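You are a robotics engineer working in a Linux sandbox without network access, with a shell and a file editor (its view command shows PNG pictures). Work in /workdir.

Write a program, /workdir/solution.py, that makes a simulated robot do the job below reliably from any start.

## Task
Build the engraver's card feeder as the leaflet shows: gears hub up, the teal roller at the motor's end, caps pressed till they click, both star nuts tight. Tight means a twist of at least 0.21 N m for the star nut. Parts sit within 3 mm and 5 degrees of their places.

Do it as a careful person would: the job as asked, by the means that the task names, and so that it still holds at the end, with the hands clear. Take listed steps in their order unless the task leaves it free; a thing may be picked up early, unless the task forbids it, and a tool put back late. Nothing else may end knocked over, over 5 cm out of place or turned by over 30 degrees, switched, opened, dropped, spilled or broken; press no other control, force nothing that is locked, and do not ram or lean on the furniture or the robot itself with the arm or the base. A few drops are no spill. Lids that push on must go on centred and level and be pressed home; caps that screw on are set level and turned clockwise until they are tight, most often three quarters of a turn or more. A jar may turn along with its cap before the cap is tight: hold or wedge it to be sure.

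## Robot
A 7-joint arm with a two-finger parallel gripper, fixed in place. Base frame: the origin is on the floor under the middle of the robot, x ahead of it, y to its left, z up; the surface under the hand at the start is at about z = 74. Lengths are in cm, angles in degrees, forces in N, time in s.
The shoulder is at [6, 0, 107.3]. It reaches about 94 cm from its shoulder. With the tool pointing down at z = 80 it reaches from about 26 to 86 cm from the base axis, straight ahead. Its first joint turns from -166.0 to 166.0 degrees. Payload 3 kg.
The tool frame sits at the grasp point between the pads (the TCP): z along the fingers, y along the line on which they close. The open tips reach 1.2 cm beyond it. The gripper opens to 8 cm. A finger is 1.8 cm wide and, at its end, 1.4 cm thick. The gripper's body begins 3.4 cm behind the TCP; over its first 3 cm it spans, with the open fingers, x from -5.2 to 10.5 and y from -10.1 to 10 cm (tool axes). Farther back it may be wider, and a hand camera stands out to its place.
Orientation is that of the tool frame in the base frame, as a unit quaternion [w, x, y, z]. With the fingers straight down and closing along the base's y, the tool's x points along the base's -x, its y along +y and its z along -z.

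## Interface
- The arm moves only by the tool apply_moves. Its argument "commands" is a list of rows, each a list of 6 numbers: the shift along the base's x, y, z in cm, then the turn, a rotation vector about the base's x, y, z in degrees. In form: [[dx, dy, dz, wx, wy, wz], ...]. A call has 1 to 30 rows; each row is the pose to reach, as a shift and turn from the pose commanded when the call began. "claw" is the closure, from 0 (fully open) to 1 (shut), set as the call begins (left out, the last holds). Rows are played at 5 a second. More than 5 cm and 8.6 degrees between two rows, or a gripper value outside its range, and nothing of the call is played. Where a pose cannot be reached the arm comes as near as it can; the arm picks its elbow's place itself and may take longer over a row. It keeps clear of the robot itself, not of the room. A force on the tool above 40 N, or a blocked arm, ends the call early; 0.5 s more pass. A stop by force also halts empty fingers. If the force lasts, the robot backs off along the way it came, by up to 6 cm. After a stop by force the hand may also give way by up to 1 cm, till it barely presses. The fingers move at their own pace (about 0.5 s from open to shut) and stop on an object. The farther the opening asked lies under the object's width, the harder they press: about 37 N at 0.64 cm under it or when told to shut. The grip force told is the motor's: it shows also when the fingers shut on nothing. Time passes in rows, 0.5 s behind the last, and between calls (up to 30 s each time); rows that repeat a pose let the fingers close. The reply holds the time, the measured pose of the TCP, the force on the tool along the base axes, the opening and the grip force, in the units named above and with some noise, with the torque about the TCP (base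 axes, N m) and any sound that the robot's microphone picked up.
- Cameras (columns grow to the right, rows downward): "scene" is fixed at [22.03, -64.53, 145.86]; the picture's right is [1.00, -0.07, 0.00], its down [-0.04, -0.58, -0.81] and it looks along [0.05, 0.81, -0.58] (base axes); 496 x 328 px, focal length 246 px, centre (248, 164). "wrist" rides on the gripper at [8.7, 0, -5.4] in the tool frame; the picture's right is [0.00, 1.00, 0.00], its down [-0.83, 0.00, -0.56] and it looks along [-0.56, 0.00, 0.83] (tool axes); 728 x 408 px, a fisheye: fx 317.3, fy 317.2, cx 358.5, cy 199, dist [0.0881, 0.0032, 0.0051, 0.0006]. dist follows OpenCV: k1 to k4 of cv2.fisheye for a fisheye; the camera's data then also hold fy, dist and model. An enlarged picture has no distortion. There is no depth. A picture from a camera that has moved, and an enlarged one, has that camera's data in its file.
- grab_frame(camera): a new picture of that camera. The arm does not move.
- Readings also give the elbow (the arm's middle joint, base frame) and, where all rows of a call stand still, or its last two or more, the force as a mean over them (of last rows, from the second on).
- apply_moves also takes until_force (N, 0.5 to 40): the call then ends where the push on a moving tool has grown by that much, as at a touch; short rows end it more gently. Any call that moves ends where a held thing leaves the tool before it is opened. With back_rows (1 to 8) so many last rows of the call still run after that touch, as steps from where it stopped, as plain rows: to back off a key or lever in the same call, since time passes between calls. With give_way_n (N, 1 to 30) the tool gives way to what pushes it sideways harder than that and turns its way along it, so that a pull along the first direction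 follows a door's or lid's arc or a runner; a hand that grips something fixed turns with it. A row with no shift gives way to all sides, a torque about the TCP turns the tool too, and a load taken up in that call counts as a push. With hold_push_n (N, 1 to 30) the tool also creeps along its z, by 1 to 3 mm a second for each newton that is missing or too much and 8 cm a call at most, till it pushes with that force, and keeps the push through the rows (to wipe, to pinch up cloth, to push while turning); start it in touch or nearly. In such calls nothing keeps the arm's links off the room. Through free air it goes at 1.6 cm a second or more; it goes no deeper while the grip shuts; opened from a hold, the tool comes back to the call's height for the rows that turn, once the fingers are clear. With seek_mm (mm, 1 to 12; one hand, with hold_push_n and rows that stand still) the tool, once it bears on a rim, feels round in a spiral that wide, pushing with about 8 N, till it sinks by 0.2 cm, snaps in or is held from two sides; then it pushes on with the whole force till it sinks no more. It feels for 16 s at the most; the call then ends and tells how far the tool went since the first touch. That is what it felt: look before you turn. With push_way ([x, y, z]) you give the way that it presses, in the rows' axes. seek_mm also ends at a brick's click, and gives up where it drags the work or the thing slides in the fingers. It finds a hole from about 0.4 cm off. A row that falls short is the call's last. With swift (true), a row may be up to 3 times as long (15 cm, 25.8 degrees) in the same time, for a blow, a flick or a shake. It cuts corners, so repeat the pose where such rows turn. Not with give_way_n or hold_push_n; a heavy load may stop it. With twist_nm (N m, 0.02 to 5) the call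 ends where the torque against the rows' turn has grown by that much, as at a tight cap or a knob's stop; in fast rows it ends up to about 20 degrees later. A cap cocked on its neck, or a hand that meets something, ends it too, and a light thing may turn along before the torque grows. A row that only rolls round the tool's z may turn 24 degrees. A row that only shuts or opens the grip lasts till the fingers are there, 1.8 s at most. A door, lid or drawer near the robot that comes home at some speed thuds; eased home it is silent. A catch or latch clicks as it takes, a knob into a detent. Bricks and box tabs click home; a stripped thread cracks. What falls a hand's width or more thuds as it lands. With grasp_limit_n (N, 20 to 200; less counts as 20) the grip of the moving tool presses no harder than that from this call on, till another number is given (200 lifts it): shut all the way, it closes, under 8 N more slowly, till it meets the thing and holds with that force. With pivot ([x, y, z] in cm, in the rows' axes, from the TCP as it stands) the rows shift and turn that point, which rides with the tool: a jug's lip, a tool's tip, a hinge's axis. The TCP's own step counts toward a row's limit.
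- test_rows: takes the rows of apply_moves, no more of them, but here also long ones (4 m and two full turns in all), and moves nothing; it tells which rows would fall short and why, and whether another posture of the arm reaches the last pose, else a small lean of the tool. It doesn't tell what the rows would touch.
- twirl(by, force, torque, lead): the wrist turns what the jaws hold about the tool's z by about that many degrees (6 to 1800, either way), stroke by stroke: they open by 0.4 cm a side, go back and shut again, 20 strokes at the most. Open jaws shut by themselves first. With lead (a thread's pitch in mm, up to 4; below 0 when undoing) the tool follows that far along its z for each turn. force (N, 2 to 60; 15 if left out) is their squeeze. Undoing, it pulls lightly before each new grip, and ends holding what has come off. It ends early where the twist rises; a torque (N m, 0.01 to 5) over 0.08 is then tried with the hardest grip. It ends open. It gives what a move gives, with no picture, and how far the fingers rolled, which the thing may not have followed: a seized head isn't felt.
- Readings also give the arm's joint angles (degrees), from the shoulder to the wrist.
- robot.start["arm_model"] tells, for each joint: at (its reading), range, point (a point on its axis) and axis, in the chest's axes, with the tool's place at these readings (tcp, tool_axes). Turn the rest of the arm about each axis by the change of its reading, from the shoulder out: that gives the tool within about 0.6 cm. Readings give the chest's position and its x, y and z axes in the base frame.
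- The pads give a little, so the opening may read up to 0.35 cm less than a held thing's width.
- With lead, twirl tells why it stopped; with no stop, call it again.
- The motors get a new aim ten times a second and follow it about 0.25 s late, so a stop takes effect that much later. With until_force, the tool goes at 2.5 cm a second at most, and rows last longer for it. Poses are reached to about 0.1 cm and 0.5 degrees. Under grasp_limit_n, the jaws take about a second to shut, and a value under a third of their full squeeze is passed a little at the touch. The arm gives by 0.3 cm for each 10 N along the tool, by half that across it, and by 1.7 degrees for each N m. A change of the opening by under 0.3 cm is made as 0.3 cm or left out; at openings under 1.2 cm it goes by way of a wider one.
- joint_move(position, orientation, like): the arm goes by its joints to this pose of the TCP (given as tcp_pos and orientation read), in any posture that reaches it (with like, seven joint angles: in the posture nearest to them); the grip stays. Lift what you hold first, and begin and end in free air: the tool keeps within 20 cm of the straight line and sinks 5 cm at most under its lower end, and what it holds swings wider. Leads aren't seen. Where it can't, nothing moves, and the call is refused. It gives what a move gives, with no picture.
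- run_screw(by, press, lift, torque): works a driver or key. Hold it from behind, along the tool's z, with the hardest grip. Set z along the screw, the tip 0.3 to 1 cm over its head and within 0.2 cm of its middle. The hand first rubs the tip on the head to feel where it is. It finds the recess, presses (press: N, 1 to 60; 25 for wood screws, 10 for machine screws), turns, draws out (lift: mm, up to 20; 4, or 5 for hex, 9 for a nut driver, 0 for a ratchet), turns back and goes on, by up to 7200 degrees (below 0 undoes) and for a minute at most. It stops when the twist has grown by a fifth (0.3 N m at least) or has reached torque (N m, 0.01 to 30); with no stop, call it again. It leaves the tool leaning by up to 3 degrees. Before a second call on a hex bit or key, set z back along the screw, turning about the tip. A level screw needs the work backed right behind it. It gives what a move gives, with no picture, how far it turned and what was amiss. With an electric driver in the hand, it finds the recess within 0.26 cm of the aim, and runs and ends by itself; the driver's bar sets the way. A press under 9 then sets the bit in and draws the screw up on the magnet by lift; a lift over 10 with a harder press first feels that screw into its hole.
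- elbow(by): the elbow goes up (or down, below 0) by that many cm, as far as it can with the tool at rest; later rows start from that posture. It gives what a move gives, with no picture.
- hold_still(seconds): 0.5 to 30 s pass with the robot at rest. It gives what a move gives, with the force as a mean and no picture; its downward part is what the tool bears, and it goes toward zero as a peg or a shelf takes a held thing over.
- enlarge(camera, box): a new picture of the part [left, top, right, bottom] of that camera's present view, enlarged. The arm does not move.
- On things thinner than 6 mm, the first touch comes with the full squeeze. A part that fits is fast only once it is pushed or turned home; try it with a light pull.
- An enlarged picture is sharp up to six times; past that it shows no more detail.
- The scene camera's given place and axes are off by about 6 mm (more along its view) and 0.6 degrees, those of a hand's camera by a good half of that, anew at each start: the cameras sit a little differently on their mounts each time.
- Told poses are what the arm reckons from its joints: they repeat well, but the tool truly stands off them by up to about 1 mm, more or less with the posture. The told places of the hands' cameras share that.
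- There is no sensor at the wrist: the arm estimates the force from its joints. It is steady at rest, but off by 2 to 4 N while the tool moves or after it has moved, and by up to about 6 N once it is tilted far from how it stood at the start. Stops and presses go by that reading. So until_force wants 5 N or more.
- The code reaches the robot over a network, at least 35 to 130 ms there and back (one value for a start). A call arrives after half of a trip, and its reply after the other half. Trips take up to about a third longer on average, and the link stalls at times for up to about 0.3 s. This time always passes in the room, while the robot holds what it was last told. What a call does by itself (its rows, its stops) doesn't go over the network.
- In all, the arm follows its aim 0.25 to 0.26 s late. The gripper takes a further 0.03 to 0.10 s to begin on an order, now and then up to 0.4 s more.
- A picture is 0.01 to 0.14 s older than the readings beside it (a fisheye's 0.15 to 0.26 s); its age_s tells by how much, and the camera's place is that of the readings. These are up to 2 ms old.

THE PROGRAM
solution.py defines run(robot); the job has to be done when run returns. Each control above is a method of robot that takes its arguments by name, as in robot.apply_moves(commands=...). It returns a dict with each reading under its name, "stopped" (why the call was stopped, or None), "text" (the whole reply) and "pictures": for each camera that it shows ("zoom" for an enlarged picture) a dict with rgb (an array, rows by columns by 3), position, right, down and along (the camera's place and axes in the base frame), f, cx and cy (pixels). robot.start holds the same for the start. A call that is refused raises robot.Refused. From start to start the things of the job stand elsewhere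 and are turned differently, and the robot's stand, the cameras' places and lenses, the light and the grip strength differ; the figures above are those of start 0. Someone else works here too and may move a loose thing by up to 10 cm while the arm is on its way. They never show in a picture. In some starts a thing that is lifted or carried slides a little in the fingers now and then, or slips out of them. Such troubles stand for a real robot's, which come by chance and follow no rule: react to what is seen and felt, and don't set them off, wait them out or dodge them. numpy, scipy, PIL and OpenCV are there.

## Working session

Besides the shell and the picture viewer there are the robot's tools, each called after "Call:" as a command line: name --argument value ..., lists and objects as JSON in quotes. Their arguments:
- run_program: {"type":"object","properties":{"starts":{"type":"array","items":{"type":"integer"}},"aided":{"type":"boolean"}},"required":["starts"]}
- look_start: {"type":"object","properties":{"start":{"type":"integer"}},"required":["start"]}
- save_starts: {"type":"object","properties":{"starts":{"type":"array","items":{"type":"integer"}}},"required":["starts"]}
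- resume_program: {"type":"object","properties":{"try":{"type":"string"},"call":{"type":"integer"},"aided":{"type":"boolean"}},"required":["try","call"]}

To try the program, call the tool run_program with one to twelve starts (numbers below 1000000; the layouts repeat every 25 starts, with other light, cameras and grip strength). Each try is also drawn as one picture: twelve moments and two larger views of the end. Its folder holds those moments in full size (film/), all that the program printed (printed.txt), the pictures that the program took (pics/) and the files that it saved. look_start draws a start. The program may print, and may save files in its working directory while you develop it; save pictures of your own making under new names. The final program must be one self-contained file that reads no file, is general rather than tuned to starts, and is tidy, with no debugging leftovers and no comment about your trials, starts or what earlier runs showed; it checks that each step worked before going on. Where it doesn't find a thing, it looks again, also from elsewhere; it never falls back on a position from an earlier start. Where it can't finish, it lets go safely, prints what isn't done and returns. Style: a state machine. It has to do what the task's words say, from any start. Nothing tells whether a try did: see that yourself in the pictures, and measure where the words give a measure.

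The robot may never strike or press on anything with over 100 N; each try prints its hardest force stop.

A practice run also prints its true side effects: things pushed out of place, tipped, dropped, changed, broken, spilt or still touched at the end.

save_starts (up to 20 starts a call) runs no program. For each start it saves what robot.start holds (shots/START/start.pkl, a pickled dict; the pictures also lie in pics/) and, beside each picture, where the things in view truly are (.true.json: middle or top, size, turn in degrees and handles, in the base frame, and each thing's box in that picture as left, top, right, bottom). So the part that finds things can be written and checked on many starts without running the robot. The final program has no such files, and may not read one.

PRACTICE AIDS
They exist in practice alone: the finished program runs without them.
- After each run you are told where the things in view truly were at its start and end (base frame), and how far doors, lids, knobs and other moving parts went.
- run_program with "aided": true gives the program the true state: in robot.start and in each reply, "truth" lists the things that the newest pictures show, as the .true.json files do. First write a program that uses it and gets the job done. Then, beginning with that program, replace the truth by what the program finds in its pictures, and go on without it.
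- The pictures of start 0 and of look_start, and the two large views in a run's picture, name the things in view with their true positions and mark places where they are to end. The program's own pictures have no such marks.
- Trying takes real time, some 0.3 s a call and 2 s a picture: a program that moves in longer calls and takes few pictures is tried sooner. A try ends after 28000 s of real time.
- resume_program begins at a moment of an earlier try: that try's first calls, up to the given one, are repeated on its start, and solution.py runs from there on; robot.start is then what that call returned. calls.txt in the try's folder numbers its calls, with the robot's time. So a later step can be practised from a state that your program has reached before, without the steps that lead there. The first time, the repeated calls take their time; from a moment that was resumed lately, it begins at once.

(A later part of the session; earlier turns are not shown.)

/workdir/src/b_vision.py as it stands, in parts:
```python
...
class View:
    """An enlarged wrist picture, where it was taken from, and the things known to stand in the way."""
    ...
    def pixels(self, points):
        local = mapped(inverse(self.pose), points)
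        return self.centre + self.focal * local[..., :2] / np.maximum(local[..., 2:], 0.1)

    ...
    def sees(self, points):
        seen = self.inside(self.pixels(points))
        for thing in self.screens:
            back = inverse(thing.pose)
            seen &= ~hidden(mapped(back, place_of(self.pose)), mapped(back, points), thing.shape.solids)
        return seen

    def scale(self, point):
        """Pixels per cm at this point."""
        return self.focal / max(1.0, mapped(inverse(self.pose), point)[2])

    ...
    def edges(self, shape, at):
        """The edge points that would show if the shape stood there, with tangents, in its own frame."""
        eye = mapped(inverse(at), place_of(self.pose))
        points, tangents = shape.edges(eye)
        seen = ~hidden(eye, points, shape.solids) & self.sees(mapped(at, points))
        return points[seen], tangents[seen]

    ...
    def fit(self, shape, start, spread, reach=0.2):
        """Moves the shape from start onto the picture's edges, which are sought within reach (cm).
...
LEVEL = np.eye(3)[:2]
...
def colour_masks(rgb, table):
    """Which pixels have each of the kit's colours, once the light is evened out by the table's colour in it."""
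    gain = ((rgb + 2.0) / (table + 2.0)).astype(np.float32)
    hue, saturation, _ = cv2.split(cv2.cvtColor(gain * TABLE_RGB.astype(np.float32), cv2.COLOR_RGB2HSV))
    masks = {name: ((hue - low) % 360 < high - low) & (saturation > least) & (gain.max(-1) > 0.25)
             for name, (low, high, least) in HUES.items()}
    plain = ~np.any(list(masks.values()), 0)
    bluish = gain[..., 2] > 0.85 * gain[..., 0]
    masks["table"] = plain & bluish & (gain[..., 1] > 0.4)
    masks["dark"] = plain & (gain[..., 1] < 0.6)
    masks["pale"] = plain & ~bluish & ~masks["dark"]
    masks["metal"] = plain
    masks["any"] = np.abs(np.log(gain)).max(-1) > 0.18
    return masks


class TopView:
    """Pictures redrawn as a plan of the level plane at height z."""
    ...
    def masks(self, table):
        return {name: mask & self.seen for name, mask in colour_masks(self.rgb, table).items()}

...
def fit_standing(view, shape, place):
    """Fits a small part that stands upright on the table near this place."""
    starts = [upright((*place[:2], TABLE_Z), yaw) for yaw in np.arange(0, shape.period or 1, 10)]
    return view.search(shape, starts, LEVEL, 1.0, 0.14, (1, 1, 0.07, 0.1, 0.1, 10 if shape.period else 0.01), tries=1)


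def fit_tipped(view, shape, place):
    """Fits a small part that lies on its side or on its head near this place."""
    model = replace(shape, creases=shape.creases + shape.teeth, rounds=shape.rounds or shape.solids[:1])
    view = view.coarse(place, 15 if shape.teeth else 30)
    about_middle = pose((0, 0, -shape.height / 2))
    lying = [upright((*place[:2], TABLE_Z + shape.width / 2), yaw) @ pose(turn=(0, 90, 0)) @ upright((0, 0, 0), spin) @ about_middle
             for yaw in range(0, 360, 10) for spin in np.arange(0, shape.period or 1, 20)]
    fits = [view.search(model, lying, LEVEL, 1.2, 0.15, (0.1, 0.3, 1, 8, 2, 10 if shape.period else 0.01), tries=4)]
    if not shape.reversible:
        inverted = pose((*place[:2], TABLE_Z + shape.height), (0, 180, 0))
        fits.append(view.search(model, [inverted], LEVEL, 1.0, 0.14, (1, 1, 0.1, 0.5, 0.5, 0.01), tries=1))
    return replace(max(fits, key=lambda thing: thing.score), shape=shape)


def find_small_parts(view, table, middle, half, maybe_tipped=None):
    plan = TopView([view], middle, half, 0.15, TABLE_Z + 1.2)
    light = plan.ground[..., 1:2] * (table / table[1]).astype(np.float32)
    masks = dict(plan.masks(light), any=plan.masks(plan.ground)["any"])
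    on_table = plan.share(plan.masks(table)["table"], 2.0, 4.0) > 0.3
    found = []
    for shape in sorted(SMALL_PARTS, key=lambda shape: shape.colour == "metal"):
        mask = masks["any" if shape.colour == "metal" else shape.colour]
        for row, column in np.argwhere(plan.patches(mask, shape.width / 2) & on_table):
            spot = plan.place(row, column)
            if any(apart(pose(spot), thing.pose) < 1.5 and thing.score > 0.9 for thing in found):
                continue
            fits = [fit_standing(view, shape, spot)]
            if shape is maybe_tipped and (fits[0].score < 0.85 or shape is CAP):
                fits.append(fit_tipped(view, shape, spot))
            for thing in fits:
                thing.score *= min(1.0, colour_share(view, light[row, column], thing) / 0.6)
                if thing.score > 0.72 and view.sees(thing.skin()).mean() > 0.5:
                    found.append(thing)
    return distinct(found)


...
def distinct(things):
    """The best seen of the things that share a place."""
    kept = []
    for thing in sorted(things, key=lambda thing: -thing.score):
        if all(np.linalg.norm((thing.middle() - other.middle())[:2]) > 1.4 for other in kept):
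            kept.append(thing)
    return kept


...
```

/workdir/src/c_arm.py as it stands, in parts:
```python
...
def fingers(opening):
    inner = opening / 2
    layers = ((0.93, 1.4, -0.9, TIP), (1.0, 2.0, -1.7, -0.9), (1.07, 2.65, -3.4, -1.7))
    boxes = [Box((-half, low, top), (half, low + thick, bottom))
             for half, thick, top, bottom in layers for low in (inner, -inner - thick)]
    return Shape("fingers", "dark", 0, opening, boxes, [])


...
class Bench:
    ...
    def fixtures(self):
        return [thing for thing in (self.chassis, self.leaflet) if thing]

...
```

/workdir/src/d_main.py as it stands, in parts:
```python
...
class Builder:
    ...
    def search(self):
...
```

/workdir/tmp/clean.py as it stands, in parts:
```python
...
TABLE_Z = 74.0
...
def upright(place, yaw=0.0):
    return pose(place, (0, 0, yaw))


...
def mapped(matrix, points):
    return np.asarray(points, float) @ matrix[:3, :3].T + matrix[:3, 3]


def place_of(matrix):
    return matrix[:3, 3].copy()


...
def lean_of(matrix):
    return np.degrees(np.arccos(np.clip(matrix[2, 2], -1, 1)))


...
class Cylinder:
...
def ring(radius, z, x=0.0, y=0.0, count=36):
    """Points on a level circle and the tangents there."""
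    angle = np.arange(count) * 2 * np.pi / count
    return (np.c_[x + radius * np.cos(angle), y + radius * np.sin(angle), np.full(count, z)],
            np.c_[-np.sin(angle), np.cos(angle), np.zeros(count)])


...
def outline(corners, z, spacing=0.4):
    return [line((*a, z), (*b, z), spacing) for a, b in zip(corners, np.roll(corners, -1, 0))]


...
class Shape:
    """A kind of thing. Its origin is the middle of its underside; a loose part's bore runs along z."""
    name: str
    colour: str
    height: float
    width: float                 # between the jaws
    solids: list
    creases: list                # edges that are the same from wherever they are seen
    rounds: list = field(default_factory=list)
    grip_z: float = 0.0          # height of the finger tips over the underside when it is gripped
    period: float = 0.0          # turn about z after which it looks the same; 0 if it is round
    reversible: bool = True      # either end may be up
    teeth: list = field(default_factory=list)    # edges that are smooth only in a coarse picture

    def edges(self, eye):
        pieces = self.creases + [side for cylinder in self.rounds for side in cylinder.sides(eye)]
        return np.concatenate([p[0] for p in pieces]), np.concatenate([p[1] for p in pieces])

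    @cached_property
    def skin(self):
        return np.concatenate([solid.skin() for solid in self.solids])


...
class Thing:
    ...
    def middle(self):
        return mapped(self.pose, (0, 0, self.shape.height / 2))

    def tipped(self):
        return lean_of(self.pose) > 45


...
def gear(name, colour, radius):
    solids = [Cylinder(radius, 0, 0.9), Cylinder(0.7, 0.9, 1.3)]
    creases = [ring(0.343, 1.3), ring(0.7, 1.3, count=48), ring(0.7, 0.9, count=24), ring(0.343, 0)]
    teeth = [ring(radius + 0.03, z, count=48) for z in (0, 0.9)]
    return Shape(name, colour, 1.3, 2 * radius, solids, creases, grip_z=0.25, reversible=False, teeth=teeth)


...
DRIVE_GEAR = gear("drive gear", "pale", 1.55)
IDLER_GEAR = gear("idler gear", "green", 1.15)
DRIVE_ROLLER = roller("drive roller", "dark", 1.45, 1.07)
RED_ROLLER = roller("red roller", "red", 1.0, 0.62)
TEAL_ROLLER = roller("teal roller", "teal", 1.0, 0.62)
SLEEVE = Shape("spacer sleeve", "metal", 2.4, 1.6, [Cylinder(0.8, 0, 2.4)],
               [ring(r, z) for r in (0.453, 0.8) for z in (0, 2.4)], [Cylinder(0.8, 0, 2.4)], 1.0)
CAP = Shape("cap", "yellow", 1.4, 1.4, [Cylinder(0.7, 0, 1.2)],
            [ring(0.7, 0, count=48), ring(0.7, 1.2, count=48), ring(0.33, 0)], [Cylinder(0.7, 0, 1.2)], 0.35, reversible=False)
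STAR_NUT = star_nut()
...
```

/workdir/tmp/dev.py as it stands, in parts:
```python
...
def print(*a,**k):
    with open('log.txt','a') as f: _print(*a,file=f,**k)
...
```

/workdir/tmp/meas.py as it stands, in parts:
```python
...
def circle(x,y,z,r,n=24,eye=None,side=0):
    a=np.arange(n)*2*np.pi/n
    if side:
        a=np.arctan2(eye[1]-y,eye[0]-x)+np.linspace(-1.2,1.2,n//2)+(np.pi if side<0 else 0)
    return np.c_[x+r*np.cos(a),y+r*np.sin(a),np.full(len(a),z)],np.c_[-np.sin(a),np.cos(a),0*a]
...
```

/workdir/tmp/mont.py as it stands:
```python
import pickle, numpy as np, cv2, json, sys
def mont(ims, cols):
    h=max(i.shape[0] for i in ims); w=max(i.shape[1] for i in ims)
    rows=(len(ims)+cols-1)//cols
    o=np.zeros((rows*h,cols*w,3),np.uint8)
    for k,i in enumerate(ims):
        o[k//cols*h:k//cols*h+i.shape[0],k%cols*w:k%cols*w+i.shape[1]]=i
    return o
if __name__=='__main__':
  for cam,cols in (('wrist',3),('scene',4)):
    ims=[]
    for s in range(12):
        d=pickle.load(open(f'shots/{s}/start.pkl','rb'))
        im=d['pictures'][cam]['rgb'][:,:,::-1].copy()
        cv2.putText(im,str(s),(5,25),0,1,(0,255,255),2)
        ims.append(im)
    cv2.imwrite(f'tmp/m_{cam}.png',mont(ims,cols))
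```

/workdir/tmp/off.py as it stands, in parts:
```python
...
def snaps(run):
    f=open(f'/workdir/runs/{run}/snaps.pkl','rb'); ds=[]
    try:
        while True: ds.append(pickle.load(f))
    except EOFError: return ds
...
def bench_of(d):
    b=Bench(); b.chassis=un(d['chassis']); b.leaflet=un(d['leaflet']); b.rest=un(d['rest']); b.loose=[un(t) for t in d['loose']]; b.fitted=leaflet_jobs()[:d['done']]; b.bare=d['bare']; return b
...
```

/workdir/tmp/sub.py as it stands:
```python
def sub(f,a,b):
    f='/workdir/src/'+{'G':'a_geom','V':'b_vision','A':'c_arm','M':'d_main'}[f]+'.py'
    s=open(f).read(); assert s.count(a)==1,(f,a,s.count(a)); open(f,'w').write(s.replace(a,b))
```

Call:
run_program --starts '[40,31,52,46]' --aided true

```text
start 40: the program ran to its end; ended at 474 s after 330 calls; force stops 0; side effects: none; picture: runs/028_start40/film.png
truly, at the start (base frame, cm): feeder chassis middle [50.4, 38.5, 78.1], turned -150.0 degrees; feeder deck middle [36.4, 64.5, 75.7], turned -51.0 degrees; bearing bar middle [42.5, 69.4, 75.8], turned -51.0 degrees; drive gear middle [37.1, 47.8, 74.6], turned -132.0 degrees; drive roller middle [43.8, 13.3, 75.1], turned 132.0 degrees; cleaning roller middle [55.1, 25.3, 75.1], turned -86.0 degrees; drive gear middle [24.3, 51.2, 74.6], turned -176.0 degrees; drive roller middle [50.5, 6.8, 75.1], turned 166.0 degrees; pinch roller middle [63.1, 0.3, 75.1], turned -129.0 degrees; drive gear middle [21.9, 44.7, 74.6], turned -73.0 degrees; drive roller middle [70.7, -1.2, 75.1], turned -145.0 degrees; pinch roller middle [45.4, 22.1, 75.1], turned -98.0 degrees; idler gear middle [29.6, 47.8, 74.6], turned 15.0 degrees; spacer sleeve middle [29.2, 33.8, 75.2], turned 37.0 degrees; idler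 gear middle [26.8, 63.8, 74.6], turned 37.0 degrees; spacer sleeve middle [61.7, 21.7, 75.2], turned -38.0 degrees
truly, at the end (base frame, cm): feeder chassis middle [50.4, 38.5, 78.1], turned -150.0 degrees; feeder deck middle [36.4, 64.5, 75.7], turned -51.0 degrees; bearing bar middle [42.5, 69.4, 75.8], turned -51.0 degrees; drive gear middle [27.1, 42.1, 75.6], turned 61.0 degrees; drive roller middle [43.8, 13.3, 75.1], turned 132.0 degrees; cleaning roller middle [54.6, 25.7, 75.1], turned -82.0 degrees; drive gear middle [24.3, 51.2, 74.6], turned -176.0 degrees; drive roller middle [50.5, 6.8, 75.1], turned 166.0 degrees; pinch roller middle [46.6, 22.3, 75.1], turned 44.0 degrees; drive gear middle [35.7, 38.7, 74.6], turned -78.0 degrees; drive roller middle [71.8, -6.6, 75.1], turned -144.0 degrees; pinch roller middle [44.7, 23.0, 75.1], turned -92.0 degrees; idler gear middle [41.2, 44.9, 74.6], turned -22.0 degrees; spacer sleeve middle [57.0, 25.4, 75.2], turned -149.0 degrees; idler gear middle [33.0, 51.0, 74.6], turned -48.0 degrees; spacer sleeve middle [38.0, 49.4, 74.7], turned 113.0 degrees

start 31: the program ran to its end; ended at 486 s after 330 calls; force stops 0; side effects: none; picture: runs/028_start31/film.png
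truly, at the start (base frame, cm): feeder chassis middle [36.4, 33.9, 78.1], turned 179.0 degrees; feeder deck middle [25.8, 63.7, 75.7], turned -41.0 degrees; bearing bar middle [30.9, 69.6, 75.8], turned -41.0 degrees; drive gear middle [24.0, 44.2, 74.6], turned -142.0 degrees; drive roller middle [58.6, 18.5, 75.1], turned 74.0 degrees; cleaning roller middle [64.0, 28.0, 75.1], turned 19.0 degrees; drive gear middle [21.5, 55.7, 74.6], turned -42.0 degrees; drive roller middle [58.1, 29.1, 75.1], turned -34.0 degrees; pinch roller middle [66.6, 35.5, 75.1], turned 40.0 degrees; drive gear middle [12.5, 73.0, 74.6], turned -67.0 degrees; drive roller middle [49.8, 21.3, 75.1], turned -86.0 degrees; pinch roller middle [53.8, 24.7, 75.1], turned -38.0 degrees; idler gear middle [15.2, 44.5, 74.6], turned 117.0 degrees; spacer sleeve middle [56.1, 42.5, 75.2], turned -161.0 degrees; idler gear middle [14.8, 59.0, 74.6], turned -17.0 degrees; spacer sleeve middle [73.3, 14.0, 75.2], turned -5.0 degrees
truly, at the end (base frame, cm):

start 52: the program ran to its end; ended at 523 s after 345 calls; force stops 0; side effects: none; picture: runs/028_start52/film.png
truly, at the start (base frame, cm): feeder chassis middle [50.0, 26.4, 78.1], turned 16.0 degrees; feeder deck middle [44.2, 51.5, 75.7], turned -53.0 degrees; bearing bar middle [50.5, 56.2, 75.8], turned -53.0 degrees; drive gear middle [33.8, 33.8, 74.6], turned 54.0 degrees; drive roller middle [60.1, -1.0, 75.1], turned -147.0 degrees; cleaning roller middle [64.0, 2.1, 75.1], turned -105.0 degrees; drive gear middle [40.9, 38.3, 74.6], turned -45.0 degrees; drive roller middle [76.4, 13.7, 75.1], turned -103.0 degrees; pinch roller middle [79.1, -6.3, 75.1], turned 51.0 degrees; drive gear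 middle [36.5, 63.4, 74.6], turned 153.0 degrees; drive roller middle [62.0, -8.3, 75.1], turned -165.0 degrees; pinch roller middle [54.6, 13.1, 75.1], turned -77.0 degrees; idler gear middle [25.4, 37.9, 74.6], turned 124.0 degrees; spacer sleeve middle [67.6, -6.2, 75.2], turned -116.0 degrees; idler gear middle [26.0, 47.6, 74.6], turned 118.0 degrees; spacer sleeve middle [69.4, -18.5, 75.2], turned 61.0 degrees
truly, at the end (base frame, cm): feeder chassis middle [50.0, 26.4, 78.1], turned 16.0 degrees; feeder deck middle [44.2, 51.5, 75.7], turned -53.0 degrees; bearing bar middle [50.5, 56.2, 75.8], turned -53.0 degrees; drive gear middle [33.1, 48.2, 74.6], turned -107.0 degrees; drive roller middle [60.1, -1.0, 75.1], turned -147.0 degrees; cleaning roller middle [57.7, 15.8, 75.1], turned -71.0 degrees; drive gear middle [58.9, 20.7, 74.6], turned -76.0 degrees; drive roller middle [76.4, 13.7, 75.1], turned -103.0 degrees; pinch roller middle [61.3, 21.9, 75.0], turned -160.0 degrees; drive gear middle [36.5, 63.4, 74.6], turned 153.0 degrees; drive roller middle [46.5, 13.9, 75.1], turned 54.0 degrees; pinch roller middle [55.3, 13.4, 75.1], turned -79.0 degrees; idler gear middle [59.3, 17.8, 74.6], turned -84.0 degrees; spacer sleeve middle [39.8, 31.6, 74.7], turned 43.0 degrees; idler gear middle [35.1, 42.8, 75.2], turned -23.0 degrees; spacer sleeve middle [52.6, 13.0, 74.7], turned -69.0 degrees

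start 46: the program ran to its end; ended at 506 s after 347 calls; force stops 0; side effects: none; picture: runs/028_start46/film.png
truly, at the start (base frame, cm): feeder chassis middle [37.9, 33.8, 78.1], turned 168.0 degrees; feeder deck middle [21.6, 65.6, 75.7], turned -29.0 degrees; bearing bar middle [25.3, 72.4, 75.8], turned -29.0 degrees; drive gear middle [25.6, 50.1, 74.6], turned -54.0 degrees; drive roller middle [57.4, 22.0, 75.1], turned 152.0 degrees; cleaning roller middle [61.4, 36.4, 75.1], turned -21.0 degrees; drive gear middle [16.3, 46.6, 74.6], turned -55.0 degrees; drive roller middle [46.8, 18.8, 75.1], turned -39.0 degrees; pinch roller middle [52.5, 16.3, 75.1], turned 68.0 degrees; drive gear middle [13.9, 56.9, 74.6], turned -33.0 degrees; drive roller middle [55.4, 10.5, 75.1], turned -87.0 degrees; pinch roller middle [56.9, 29.6, 75.1], turned -62.0 degrees; idler gear middle [21.4, 43.8, 74.6], turned -5.0 degrees; spacer sleeve middle [37.4, 57.6, 75.2], turned -84.0 degrees; idler gear middle [11.5, 43.1, 74.6], turned -79.0 degrees; spacer sleeve middle [75.7, 37.7, 75.2], turned -75.0 degrees
truly, at the end (base frame, cm):
```

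```bash
cd /workdir; grep -h "joint" runs/028_*/log.txt | grep -v "out of reach" | sed -E "s/\{'position.*\]\}//" | cut -c1-120 | head -8; grep -c "joint 0" runs/028_*/log.txt; cat > tmp/t5.py <<'E'
from off import *
def load(s):
    d=snaps(f'028_start{s}')[-1]; b=bench_of(d); b.table=d['table']; out=[]
    for name,p,tool,tr in pickle.load(open(f'/workdir/runs/028_start{s}/tipped.pkl','rb')):
        v=View(dict(p,rgb=cv2.imdecode(p['rgb'],1)),d['err'],[Thing(fingers(8.0),tool)]+b.fixtures())
        out.append((name,v,tr))
    return b,out
if __name__=='__main__':
    rows=[]
    for s in (40,31,52,46):
        b,D=load(s); ims=[]
        for (kind,n,mid),v,tr in D:
            if kind=='close':
                x,y=np.clip(v.pixels(mid).astype(int),0,727); im=cv2.copyMakeBorder(v.rgb,140,140,140,140,0)[y:y+280,x:x+280]; ims.append(cv2.resize(im[:,:,::-1],(130,130),interpolation=cv2.INTER_AREA))
        while len(ims)<24: ims.append(ims[0]*0)
        rows+=[np.hstack(ims[::2]),np.hstack(ims[1::2])]
    cv2.imwrite('a.png',np.vstack(rows)); print(D[1][2] if not isinstance(D[1][2],dict) else D[1][2].keys())
E
cd tmp && python3 t5.py | cut -c1-700
```

```text
  c26 t29 joint 0  -> [32.87, -26.79, 117.96] F[-1.4, 1.0, -1.0] w8.0 g0.1 q3 7 q7 -4  
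  c30 t36 joint 0  -> [31.25, 33.65, 118.04] F[-1.2, -0.4, -1.1] w8.0 g0.1 q3 20 q7 -12  
  c35 t43 joint 0  -> [31.85, 34.98, 108.02] F[-1.8, -0.2, 0.5] w8.0 g0.0 q3 -5 q7 59  
  c59 t103 joint 0  -> [34.53, 44.77, 108.0] F[-1.5, -0.2, -0.2] w8.0 g0.1 q3 -4 q7 0  
  c100 t172 joint 0  -> [34.59, 44.72, 108.1] F[-0.9, -1.4, -2.2] w8.0 g0.0 q3 3 q7 -0  
  c200 t340 joint 0  -> [10.28, 40.82, 107.96] F[-1.9, -0.9, -0.1] w7.98 g0.1 q3 1 q7 0  
  c225 t382 joint 0  -> [43.79, 6.87, 108.08] F[-3.0, 0.1, -1.0] w8.0 g0.1 q3 1 q7 -0  
  c289 t478 joint 0  -> [32.99, 26.75, 118.0] F[-0.8, -0.9, -1.2] w8.0 g0.1 q3 5 q7 -3  
runs/028_start31/log.txt:8
runs/028_start40/log.txt:9
runs/028_start46/log.txt:7
runs/028_start52/log.txt:6
[]
```

View /workdir/tmp/a.png

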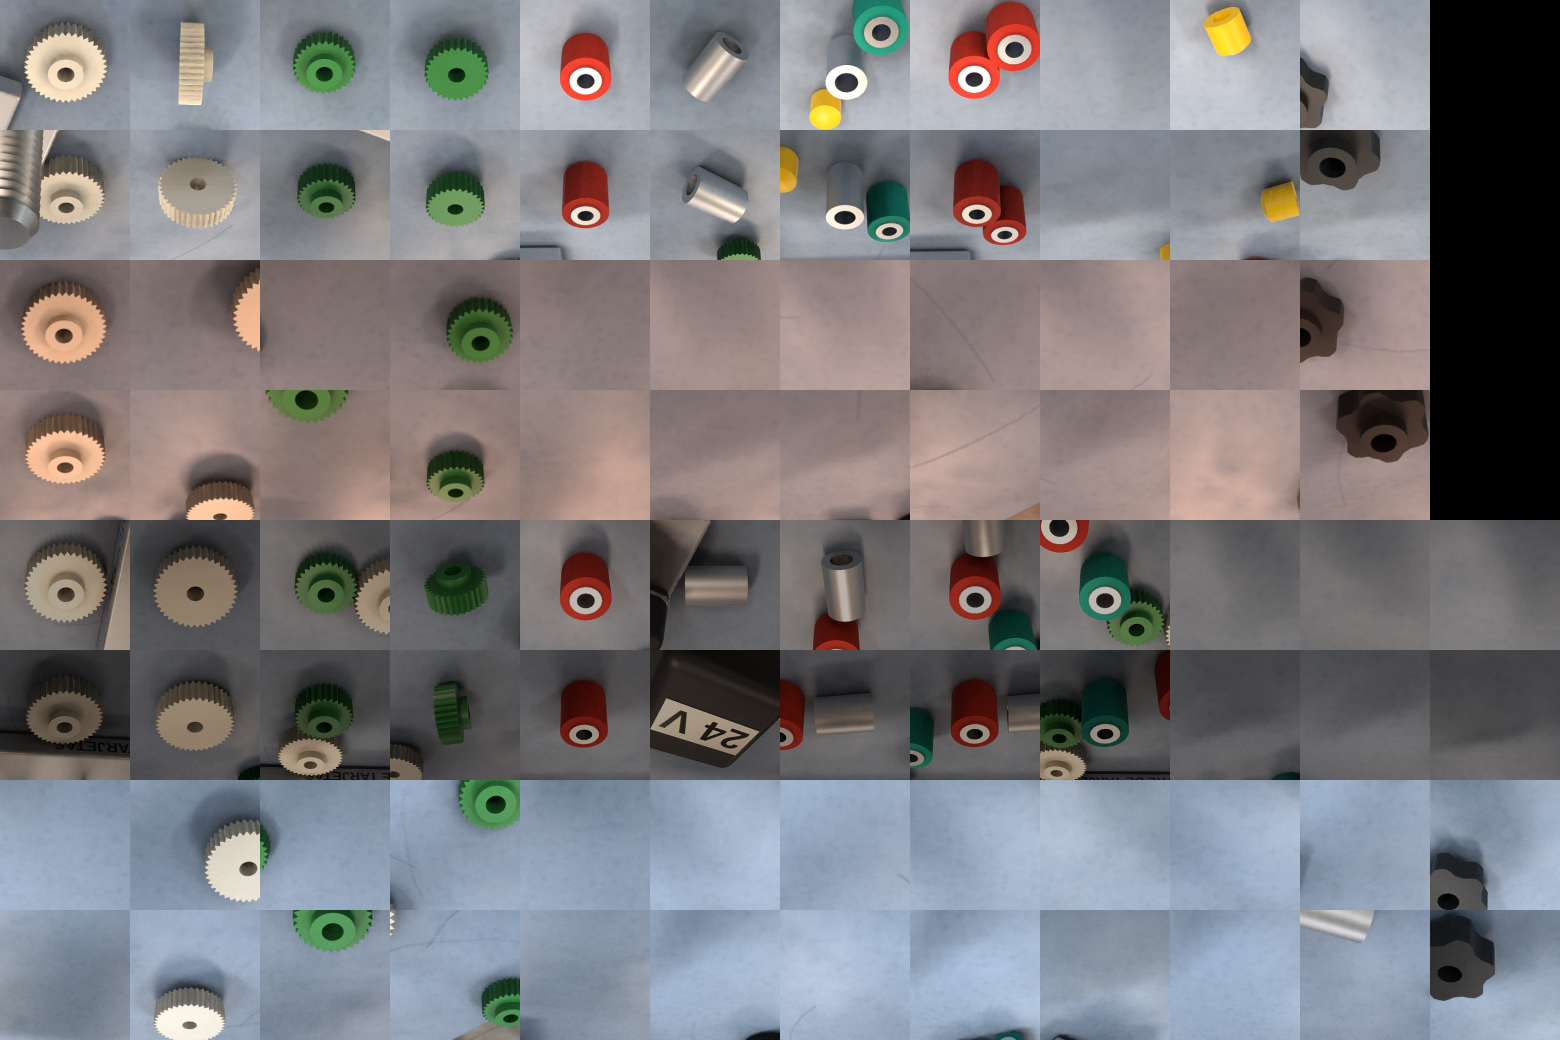

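```bash
cd /workdir/tmp && cat > t6.py <<'E'
from t5 import *
rows=[]
for s in (40,31,52,46):
    b,D=load(s)
    V=[v for (k,n,m),v,tr in D if k=='sweep']
    for v in V: v.screens=v.screens[:1]
    plan=TopView(V,place_of(b.chassis.pose),30,0.075,TABLE_Z+1); rows.append(plan.rgb[::-1,:,::-1])
cv2.imwrite('a.png',np.vstack([np.hstack(rows[:2]),np.hstack(rows[2:])]))
ims=[]
for s in (40,31,46):
    b,D=load(s)
    for (k,n,m),v,tr in D:
        if k=='close' and n=='star nut':
            x,y=np.clip(v.pixels(m).astype(int),0,727); im=cv2.copyMakeBorder(v.rgb,220,220,220,220,0)[y:y+440,x:x+440]; ims.append((255*(im[:,:,::-1]/255)**.6).astype(np.uint8))
cv2.imwrite('b.png',np.vstack([np.hstack(ims[::2]),np.hstack(ims[1::2])]))
E
python3 t6.py
```

```text
(no output)
```

View /workdir/tmp/a.png

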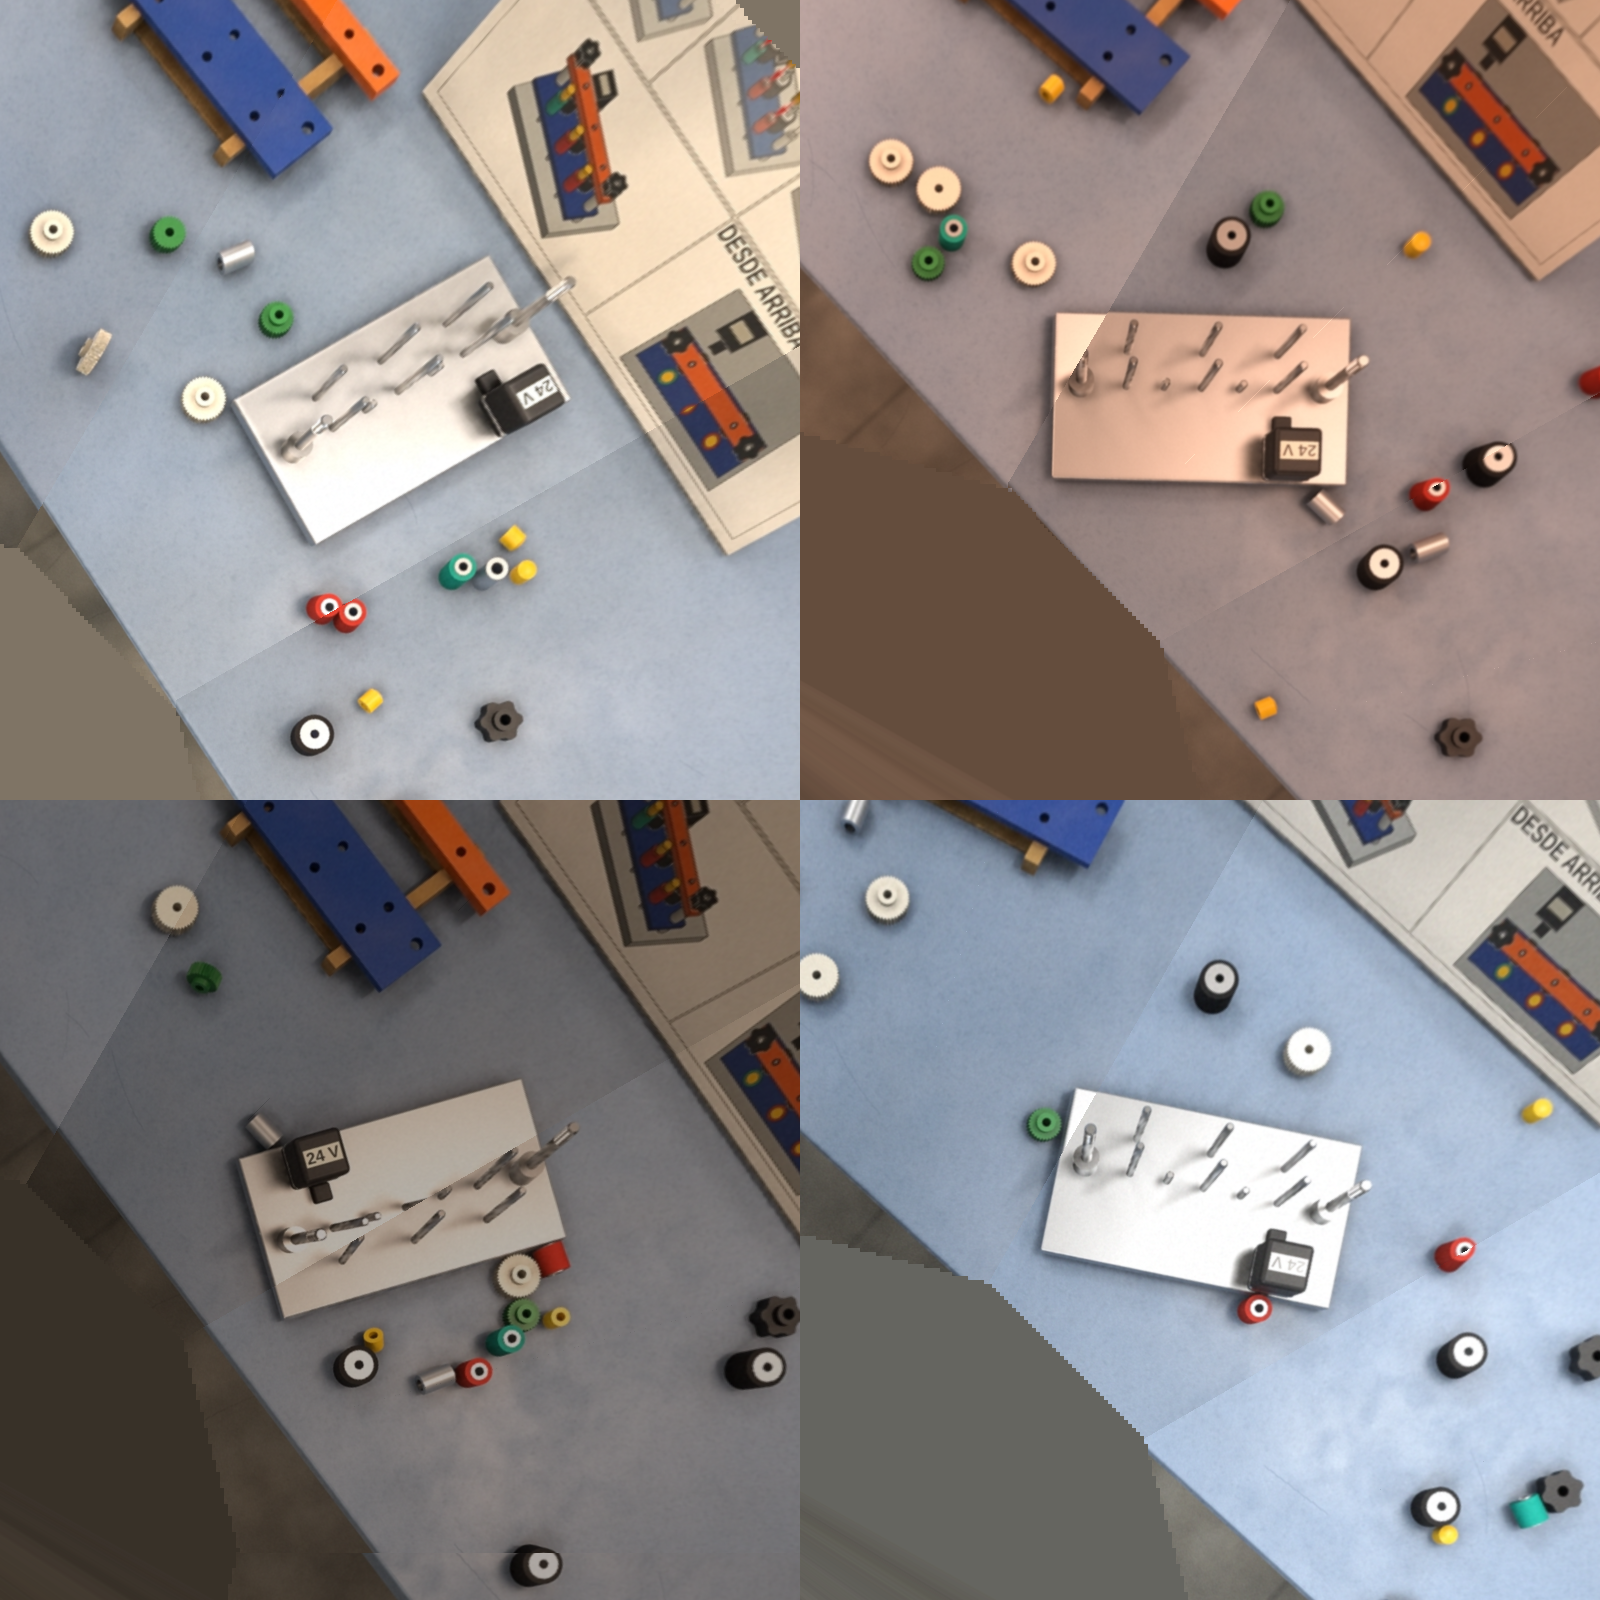

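View /workdir/tmp/b.png

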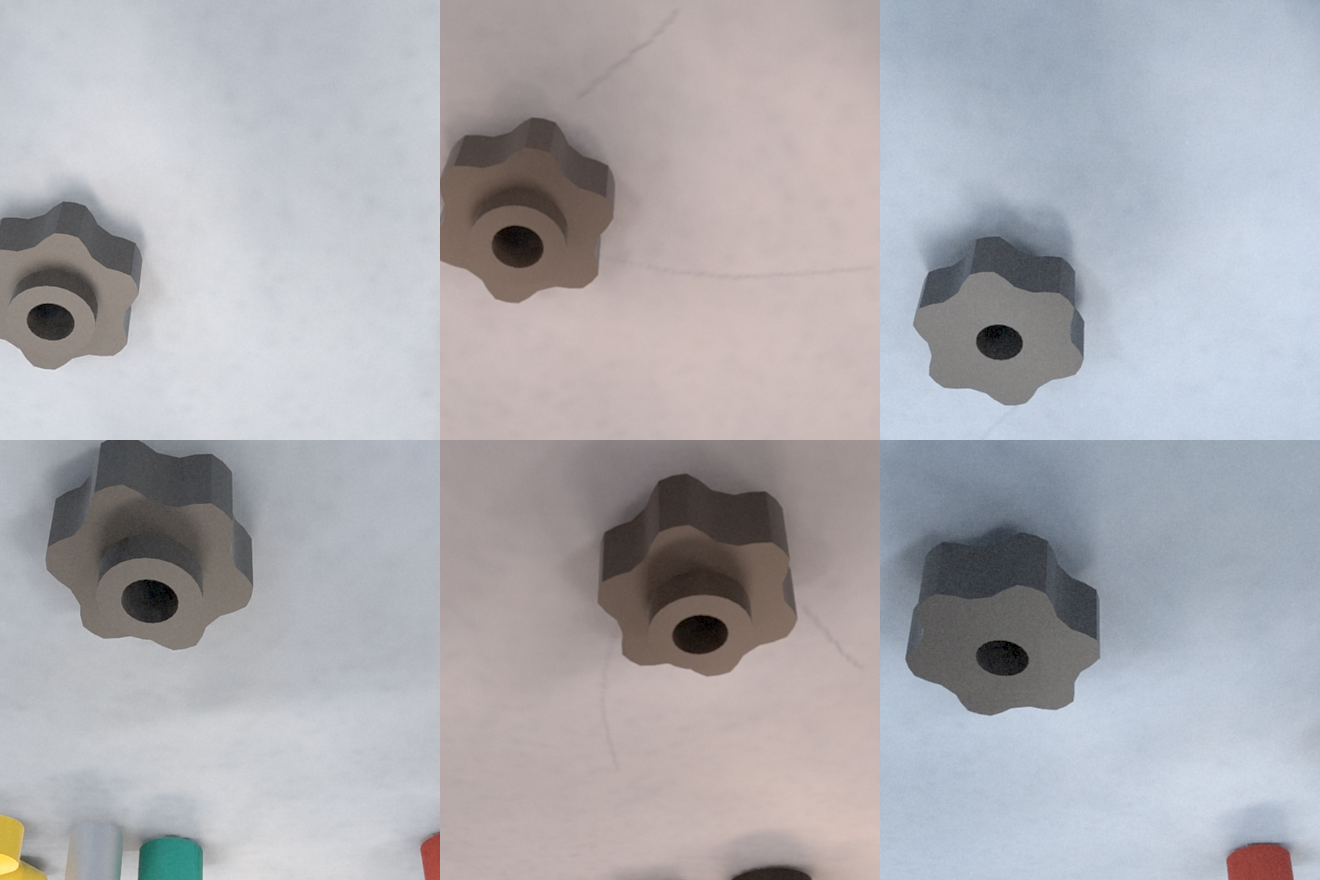

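```bash
cd /workdir/tmp && cat > e.py <<'E'
from sub import sub
sub('G','''    creases = outline(corners, 1.5) + [ring(0.433, 1.5)]
    return Shape("star nut", "dark", 1.5, 3.0, [Cylinder(1.55, 0, 1.5)], creases, grip_z=0.55, period=60)''',
'''    creases = outline(corners, 1.5) + [ring(0.433, 1.5), ring(0.433, 0), ring(0.8, 0)]
    solids = [Cylinder(1.61, 0.5, 1.5), Cylinder(0.8, 0, 0.5)]
    return Shape("star nut", "dark", 1.5, 3.0, solids, creases, grip_z=0.55, period=60, reversible=False,
                 teeth=outline(corners, 0.5))''')
E
python3 e.py; cat > lab.py <<'E'
from t5 import *
K=dict(g=DRIVE_GEAR,i=IDLER_GEAR,s=SLEEVE,t=TEAL_ROLLER,c=CAP,r=RED_ROLLER,d=DRIVE_ROLLER,n=STAR_NUT)
L={40:"gu52,232 ii168,234 sl236,258 iu277,318 gl94,352 gu203,398 tu458,570 su492,572 cu524,572 cl513,538 ru325,608 ru350,614 cl370,700 du313,735 ni499,721",
31:"cl1052,88 gu890,160 gi938,190 tu953,232 iu928,262 gu1034,263 du1229,241 iu1267,208 cu1418,244 rl1592,381 du1492,462 ru1430,492 sl1326,506 sl1429,547 du1381,566 cl1266,707 ni1459,737",
52:"gi176,909 il204,977 sl265,1130 rl552,1257 gu518,1275 iu522,1314 ci557,1317 tu508,1340 ci373,1339 du356,1366 sl436,1379 ru475,1372 ni778,1315 du757,1368 du537,1565",
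46:"sl855,815 gu887,899 gi816,976 du1217,985 gi1307,1052 iu1044,1124 cu1538,1110 ru1456,1253 ru1256,1308 du1463,1354 nu1592,1358 du1437,1506 cu1446,1535 tl1528,1510 nu1560,1490"}
def labels(s,b):
    out=[]
    for w in L[s].split():
        x,y=map(int,w[2:].split(',')); out.append((K[w[0]],w[1],np.r_[place_of(b.chassis.pose)[:2]-30+.075*np.array([x%800,799-y%800]),75]))
    return out
def stance(t): return 'u' if lean_of(t.pose)<45 else 'l' if lean_of(t.pose)<135 else 'i'
def cases(s):
    b,D=load(s); lab=labels(s,b)
    for n,((kind,name,mid),v,_) in enumerate(D):
        yield b,lab,n,kind,name,mid,v
E
cat > t7.py <<'E'
from lab import *
import collections
R=collections.defaultdict(list)
for s in (40,31,52,46):
    for b,lab,n,kind,name,mid,v in cases(s):
        if kind=='wide': continue
        for sh,st,p in lab:
            if not v.sees(p+ring(sh.width/2,0)[0]).all() or not(kind=='sweep' or name==sh.name and np.linalg.norm((p-mid)[:2])<5): continue
            if st=='u' and sh.reversible: continue
            a=fit_standing(v,sh,p); t=fit_tipped(v,sh,p)
            R[sh.name,st,kind].append(f"{a.score*100:.0f}/{t.score*100:.0f}{stance(t)}")
for k,x in sorted(R.items()): print(*k,' '.join(x[:14]))
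E
time python3 t7.py
```

```text
cap i sweep 98/99i 71/66l 100/100i 53/63l 49/67i
cap l close 38/98l 42/91l
cap l sweep 75/91l 89/84l 69/91l 73/77l 88/92l 81/85l 80/79l 61/76l 77/78l 70/75l 70/94l 62/99l
cap u sweep 100/87i 100/78i 86/62l 88/61l 100/87l 100/86l 96/83i 100/91l 93/80i 94/77i 100/95l 100/89l
drive gear i close 38/92i 38/94i 38/94i 38/96i 41/94i 40/94i
drive gear i sweep 31/84i 38/86i 38/95i 38/96i 38/94i 38/89i 38/95i 40/93i 43/88i 39/89i 40/91i 38/93i
drive gear l close 48/96l 40/96l
drive gear l sweep 72/90l 64/83l 63/85l 64/89l
drive gear u close 96/74l 95/70i 93/73i 94/68i 91/57l
drive gear u sweep 98/72i 98/74i 98/67i 96/67l 97/68i 97/65l 97/69i 95/73i 97/71i 95/66i 94/66i 97/69l 99/68l 99/62l
idler gear i close 29/91i 41/89i
idler gear i sweep 58/97i 55/94i 75/96i 46/96i
idler gear l close 43/79l 37/93l
idler gear l sweep 64/85l 75/85l 65/75l 71/70l
idler gear u close 95/77l 90/83i 81/78i 87/75l 91/76i 92/88i 88/70i 86/79i 92/78i 95/54l
idler gear u sweep 88/77l 99/68i 83/72i 78/74i 86/74l 93/79i 82/72i 94/74i 97/72i 98/62i 97/68i 88/75i 97/84l 95/81i
red roller l sweep 99/35l 98/71l 99/69l 100/55l 37/77l 35/76l 31/59l
spacer sleeve l close 34/90l 39/90l 37/76l 27/95l 25/71l
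spacer sleeve l sweep 54/87l 53/80l 50/72l 48/83l 51/86l 62/76l 47/93l 54/74l 55/68l 70/70l 45/50l 60/88l 43/65l 58/70l
star nut i close 71/78i 31/86i 40/81i 25/84i
star nut i sweep 72/87i 72/82i 75/89i 65/83i 67/84i 83/89i 81/90i
star nut u close 98/78l 95/64l
star nut u sweep 93/77l 95/80l 94/78l 96/70l
teal roller l sweep 47/83l 45/86l 44/81l
real	1m0.978s
user	1m0.493s
sys	0m0.480s
```

```bash
cd /workdir/tmp && cat > e.py <<'E'
from sub import sub
sub('G','''    teeth: list = field(default_factory=list)    # edges that are smooth only in a coarse picture
''','''    teeth: list = field(default_factory=list)    # edges that are smooth only in a coarse picture
    faint: float = 0.0           # share of its edges that the light may wash out when it stands upright
''')
sub('G','grip_z=0.25, reversible=False, teeth=teeth)','grip_z=0.25, reversible=False, teeth=teeth, faint=0.2)')
sub('V','''    masks["pale"] = plain & ~bluish & ~masks["dark"]
    masks["metal"] = plain
''','''    masks["pale"] = plain & ~masks["dark"] & (~bluish | (rgb.max(-1) > 250))
    masks["metal"] = plain & (bluish | (saturation < 0.3))
''')
sub('V','''    return view.search(shape, starts, LEVEL, 1.0, 0.14, (1, 1, 0.07, 0.1, 0.1, 10 if shape.period else 0.01), tries=1)
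''','''    fit = view.search(shape, starts, LEVEL, 1.0, 0.14, (1, 1, 0.07, 0.1, 0.1, 10 if shape.period else 0.01), tries=1)
    return replace(fit, score=min(1.0, fit.score / (1 - shape.faint)))
''')
sub('V','''        fits.append(view.search(model, [inverted], LEVEL, 1.0, 0.14, (1, 1, 0.1, 0.5, 0.5, 0.01), tries=1))
''','''        starts = [inverted @ upright((0, 0, 0), yaw) for yaw in np.arange(0, shape.period or 1, 10)]
        fits.append(view.search(model, starts, LEVEL, 1.0, 0.14, (1, 1, 0.1, 0.5, 0.5, 10 if shape.period else 0.01), tries=1))
        fits[-1].score += 0.06 * (shape is CAP)      # only its hole tells it from an upright one
''')
sub('V','''            if shape is maybe_tipped and (fits[0].score < 0.85 or shape is CAP):''','''            if shape is maybe_tipped and (fits[0].score < 0.9 or shape is CAP):''')
sub('V','''if thing.score > 0.72 and view''','''if thing.score > (0.65 if thing.tipped() else 0.72) and view''')
sub('V','''        if all(np.linalg.norm((thing.middle() - other.middle())[:2]) > 1.4 for other in kept):''',
'''        if all(np.linalg.norm(thing.middle() - other.middle()) > max(1.3, other.shape.width / 2 + 0.4) for other in kept):''')
E
python3 e.py; cat > t8.py <<'E'
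from lab import *
import collections
R=collections.defaultdict(list); FP=[]
for s in map(int,sys.argv[1:]):
    for b,lab,n,kind,name,mid,v in cases(s):
        shapes=[SH[name]] if name else [SLEEVE,CAP,DRIVE_GEAR,STAR_NUT,IDLER_GEAR,RED_ROLLER,TEAL_ROLLER] if n%2==0 else []
        for sh in shapes:
            if kind=='sweep' and not any(x is sh and st!='u' and v.sees(p[None]).all() for x,st,p in lab): continue
            area=(mid,22) if kind=='wide' else (mid,9) if kind=='close' else v.area()
            F=[t for t in find_small_parts(v,b.table,*area,sh) if t.shape is sh]
            for x,st,p in lab:
                if x is sh and v.sees(p+ring(sh.width/2,0)[0]).all() and np.abs(p-area[0])[:2].max()<area[1]-2:
                    m=[t for t in F if np.linalg.norm((t.middle()-p)[:2])<1.2]
                    R[sh.name,st,kind].append(f"{m[0].score*100:.0f}{'' if stance(m[0])==st else stance(m[0])+'!'}" if m else f"--{s}:{n}")
            for t in F:
                if t.tipped() and not any(x is sh and np.linalg.norm((t.middle()-p)[:2])<1.2 for x,st,p in lab):
                    x,y=np.clip(v.pixels(t.middle()).astype(int),0,727); h=int(3*v.scale(t.middle())); im=v.rgb[:,:,::-1].copy()
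                    for q in v.pixels(mapped(t.pose,v.edges(replace(sh,creases=sh.creases+sh.teeth),t.pose)[0])): cv2.circle(im,tuple(q.astype(int)),0,(255,0,255))
                    im=cv2.resize(cv2.copyMakeBorder(im,h,h,h,h,0)[y:y+2*h,x:x+2*h],(150,150)); cv2.putText(im,f"{s}:{n} {sh.name[:7]} {t.score:.2f}",(2,12),0,.42,(0,255,255)); FP.append(im)
for k,x in sorted(R.items()):
    if k[1]!='u' or any('-' in a or '!' in a for a in x): print(*k,' '.join(x[:14]))
while len(FP)%10: FP.append(np.zeros((150,150,3),np.uint8))
cv2.imwrite('a.png',np.vstack([np.hstack(FP[i:i+10]) for i in range(0,len(FP),10)]))
E
time python3 t8.py 40 31 52 46; cat > t9.py <<'E'
from lab import *
d=snaps('027_start40')[-1]; b=bench_of(d)
for n,ps in ((22,[(24.3,51.2)]),(24,[(24.3,51.2)]),(27,[(21.9,44.7)]),(29,[(21.9,44.7)]),(68,[(58.9,33.5)])):
    v=View(pic('027_start40',n),d['err'],b.fixtures()); sh=SLEEVE if n==68 else DRIVE_GEAR
    for p in ps:
        p=np.r_[p,75]; a=fit_standing(v,sh,p); t=fit_tipped(v,sh,p); print(n,round(a.score,2),round(t.score,2),stance(t),[(x.shape.name,stance(x),round(x.score,2)) for x in find_small_parts(v,d['table'],p,22 if n==68 else 9,sh)])
E
python3 t9.py
```

```text
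cap i close 105
cap i sweep 105 73u! 74
cap i wide 104 --52:27 105 --52:30
cap l close 88 99 91
cap l sweep 91 77 81u! 96
cap l wide 73 --40:24 --40:27 95 77 96
drive gear i close 94 95 93 96 94 93
drive gear i sweep 87 95 94 95 89 91
drive gear i wide 85 91 93 93
drive gear l close 96 95
drive gear l sweep 85 91
drive gear l wide --40:0 97
idler gear i close 90 89
idler gear i sweep 96 96
idler gear i wide --40:6 97
idler gear l close 77 93
idler gear l sweep 86 76
idler gear l wide 83
red roller l close 79 94
red roller l sweep 99u! 99u! 76 --52:42
red roller l wide 79
red roller u close 98 --40:22 --40:23 98 100 99 95
red roller u wide 98 --40:21 96 99 99
spacer sleeve l close 92 --40:17 95 81 93 --52:20
spacer sleeve l sweep 81 83 92 --31:38 --31:40 --31:40 79 79 84 75 85
spacer sleeve l wide 76 85 --31:15 76 --31:18 72 91 84
spacer sleeve u close --40:19 --40:20
spacer sleeve u sweep --40:40
spacer sleeve u wide --40:18
star nut i close 80 88 80 86
star nut i sweep 88 84 90
star nut i wide 82 83 75
teal roller l close 96
teal roller l sweep 81 86
teal roller l wide --46:21
22 1.0 0.73 i [('drive gear', 'u', 1.0), ('drive gear', 'u', 1.0), ('idler gear', 'u', 1.0)]
24 1.0 0.66 l [('drive gear', 'u', 1.0), ('drive gear', 'u', 1.0), ('idler gear', 'u', 1.0)]
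27 1.0 0.7 l [('drive gear', 'u', 1.0), ('drive gear', 'u', 1.0)]
29 1.0 0.69 l [('drive gear', 'u', 1.0), ('drive gear', 'u', 1.0)]
68 0.57 0.6 l [('red roller', 'u', 1.0), ('teal roller', 'u', 1.0), ('cap', 'u', 1.0), ('cap', 'u', 1.0), ('cap', 'u', 1.0), ('spacer sleeve', 'l', 0.84), ('drive gear', 'u', 0.78)]
real	6m2.789s
user	6m0.902s
sys	0m1.040s
```

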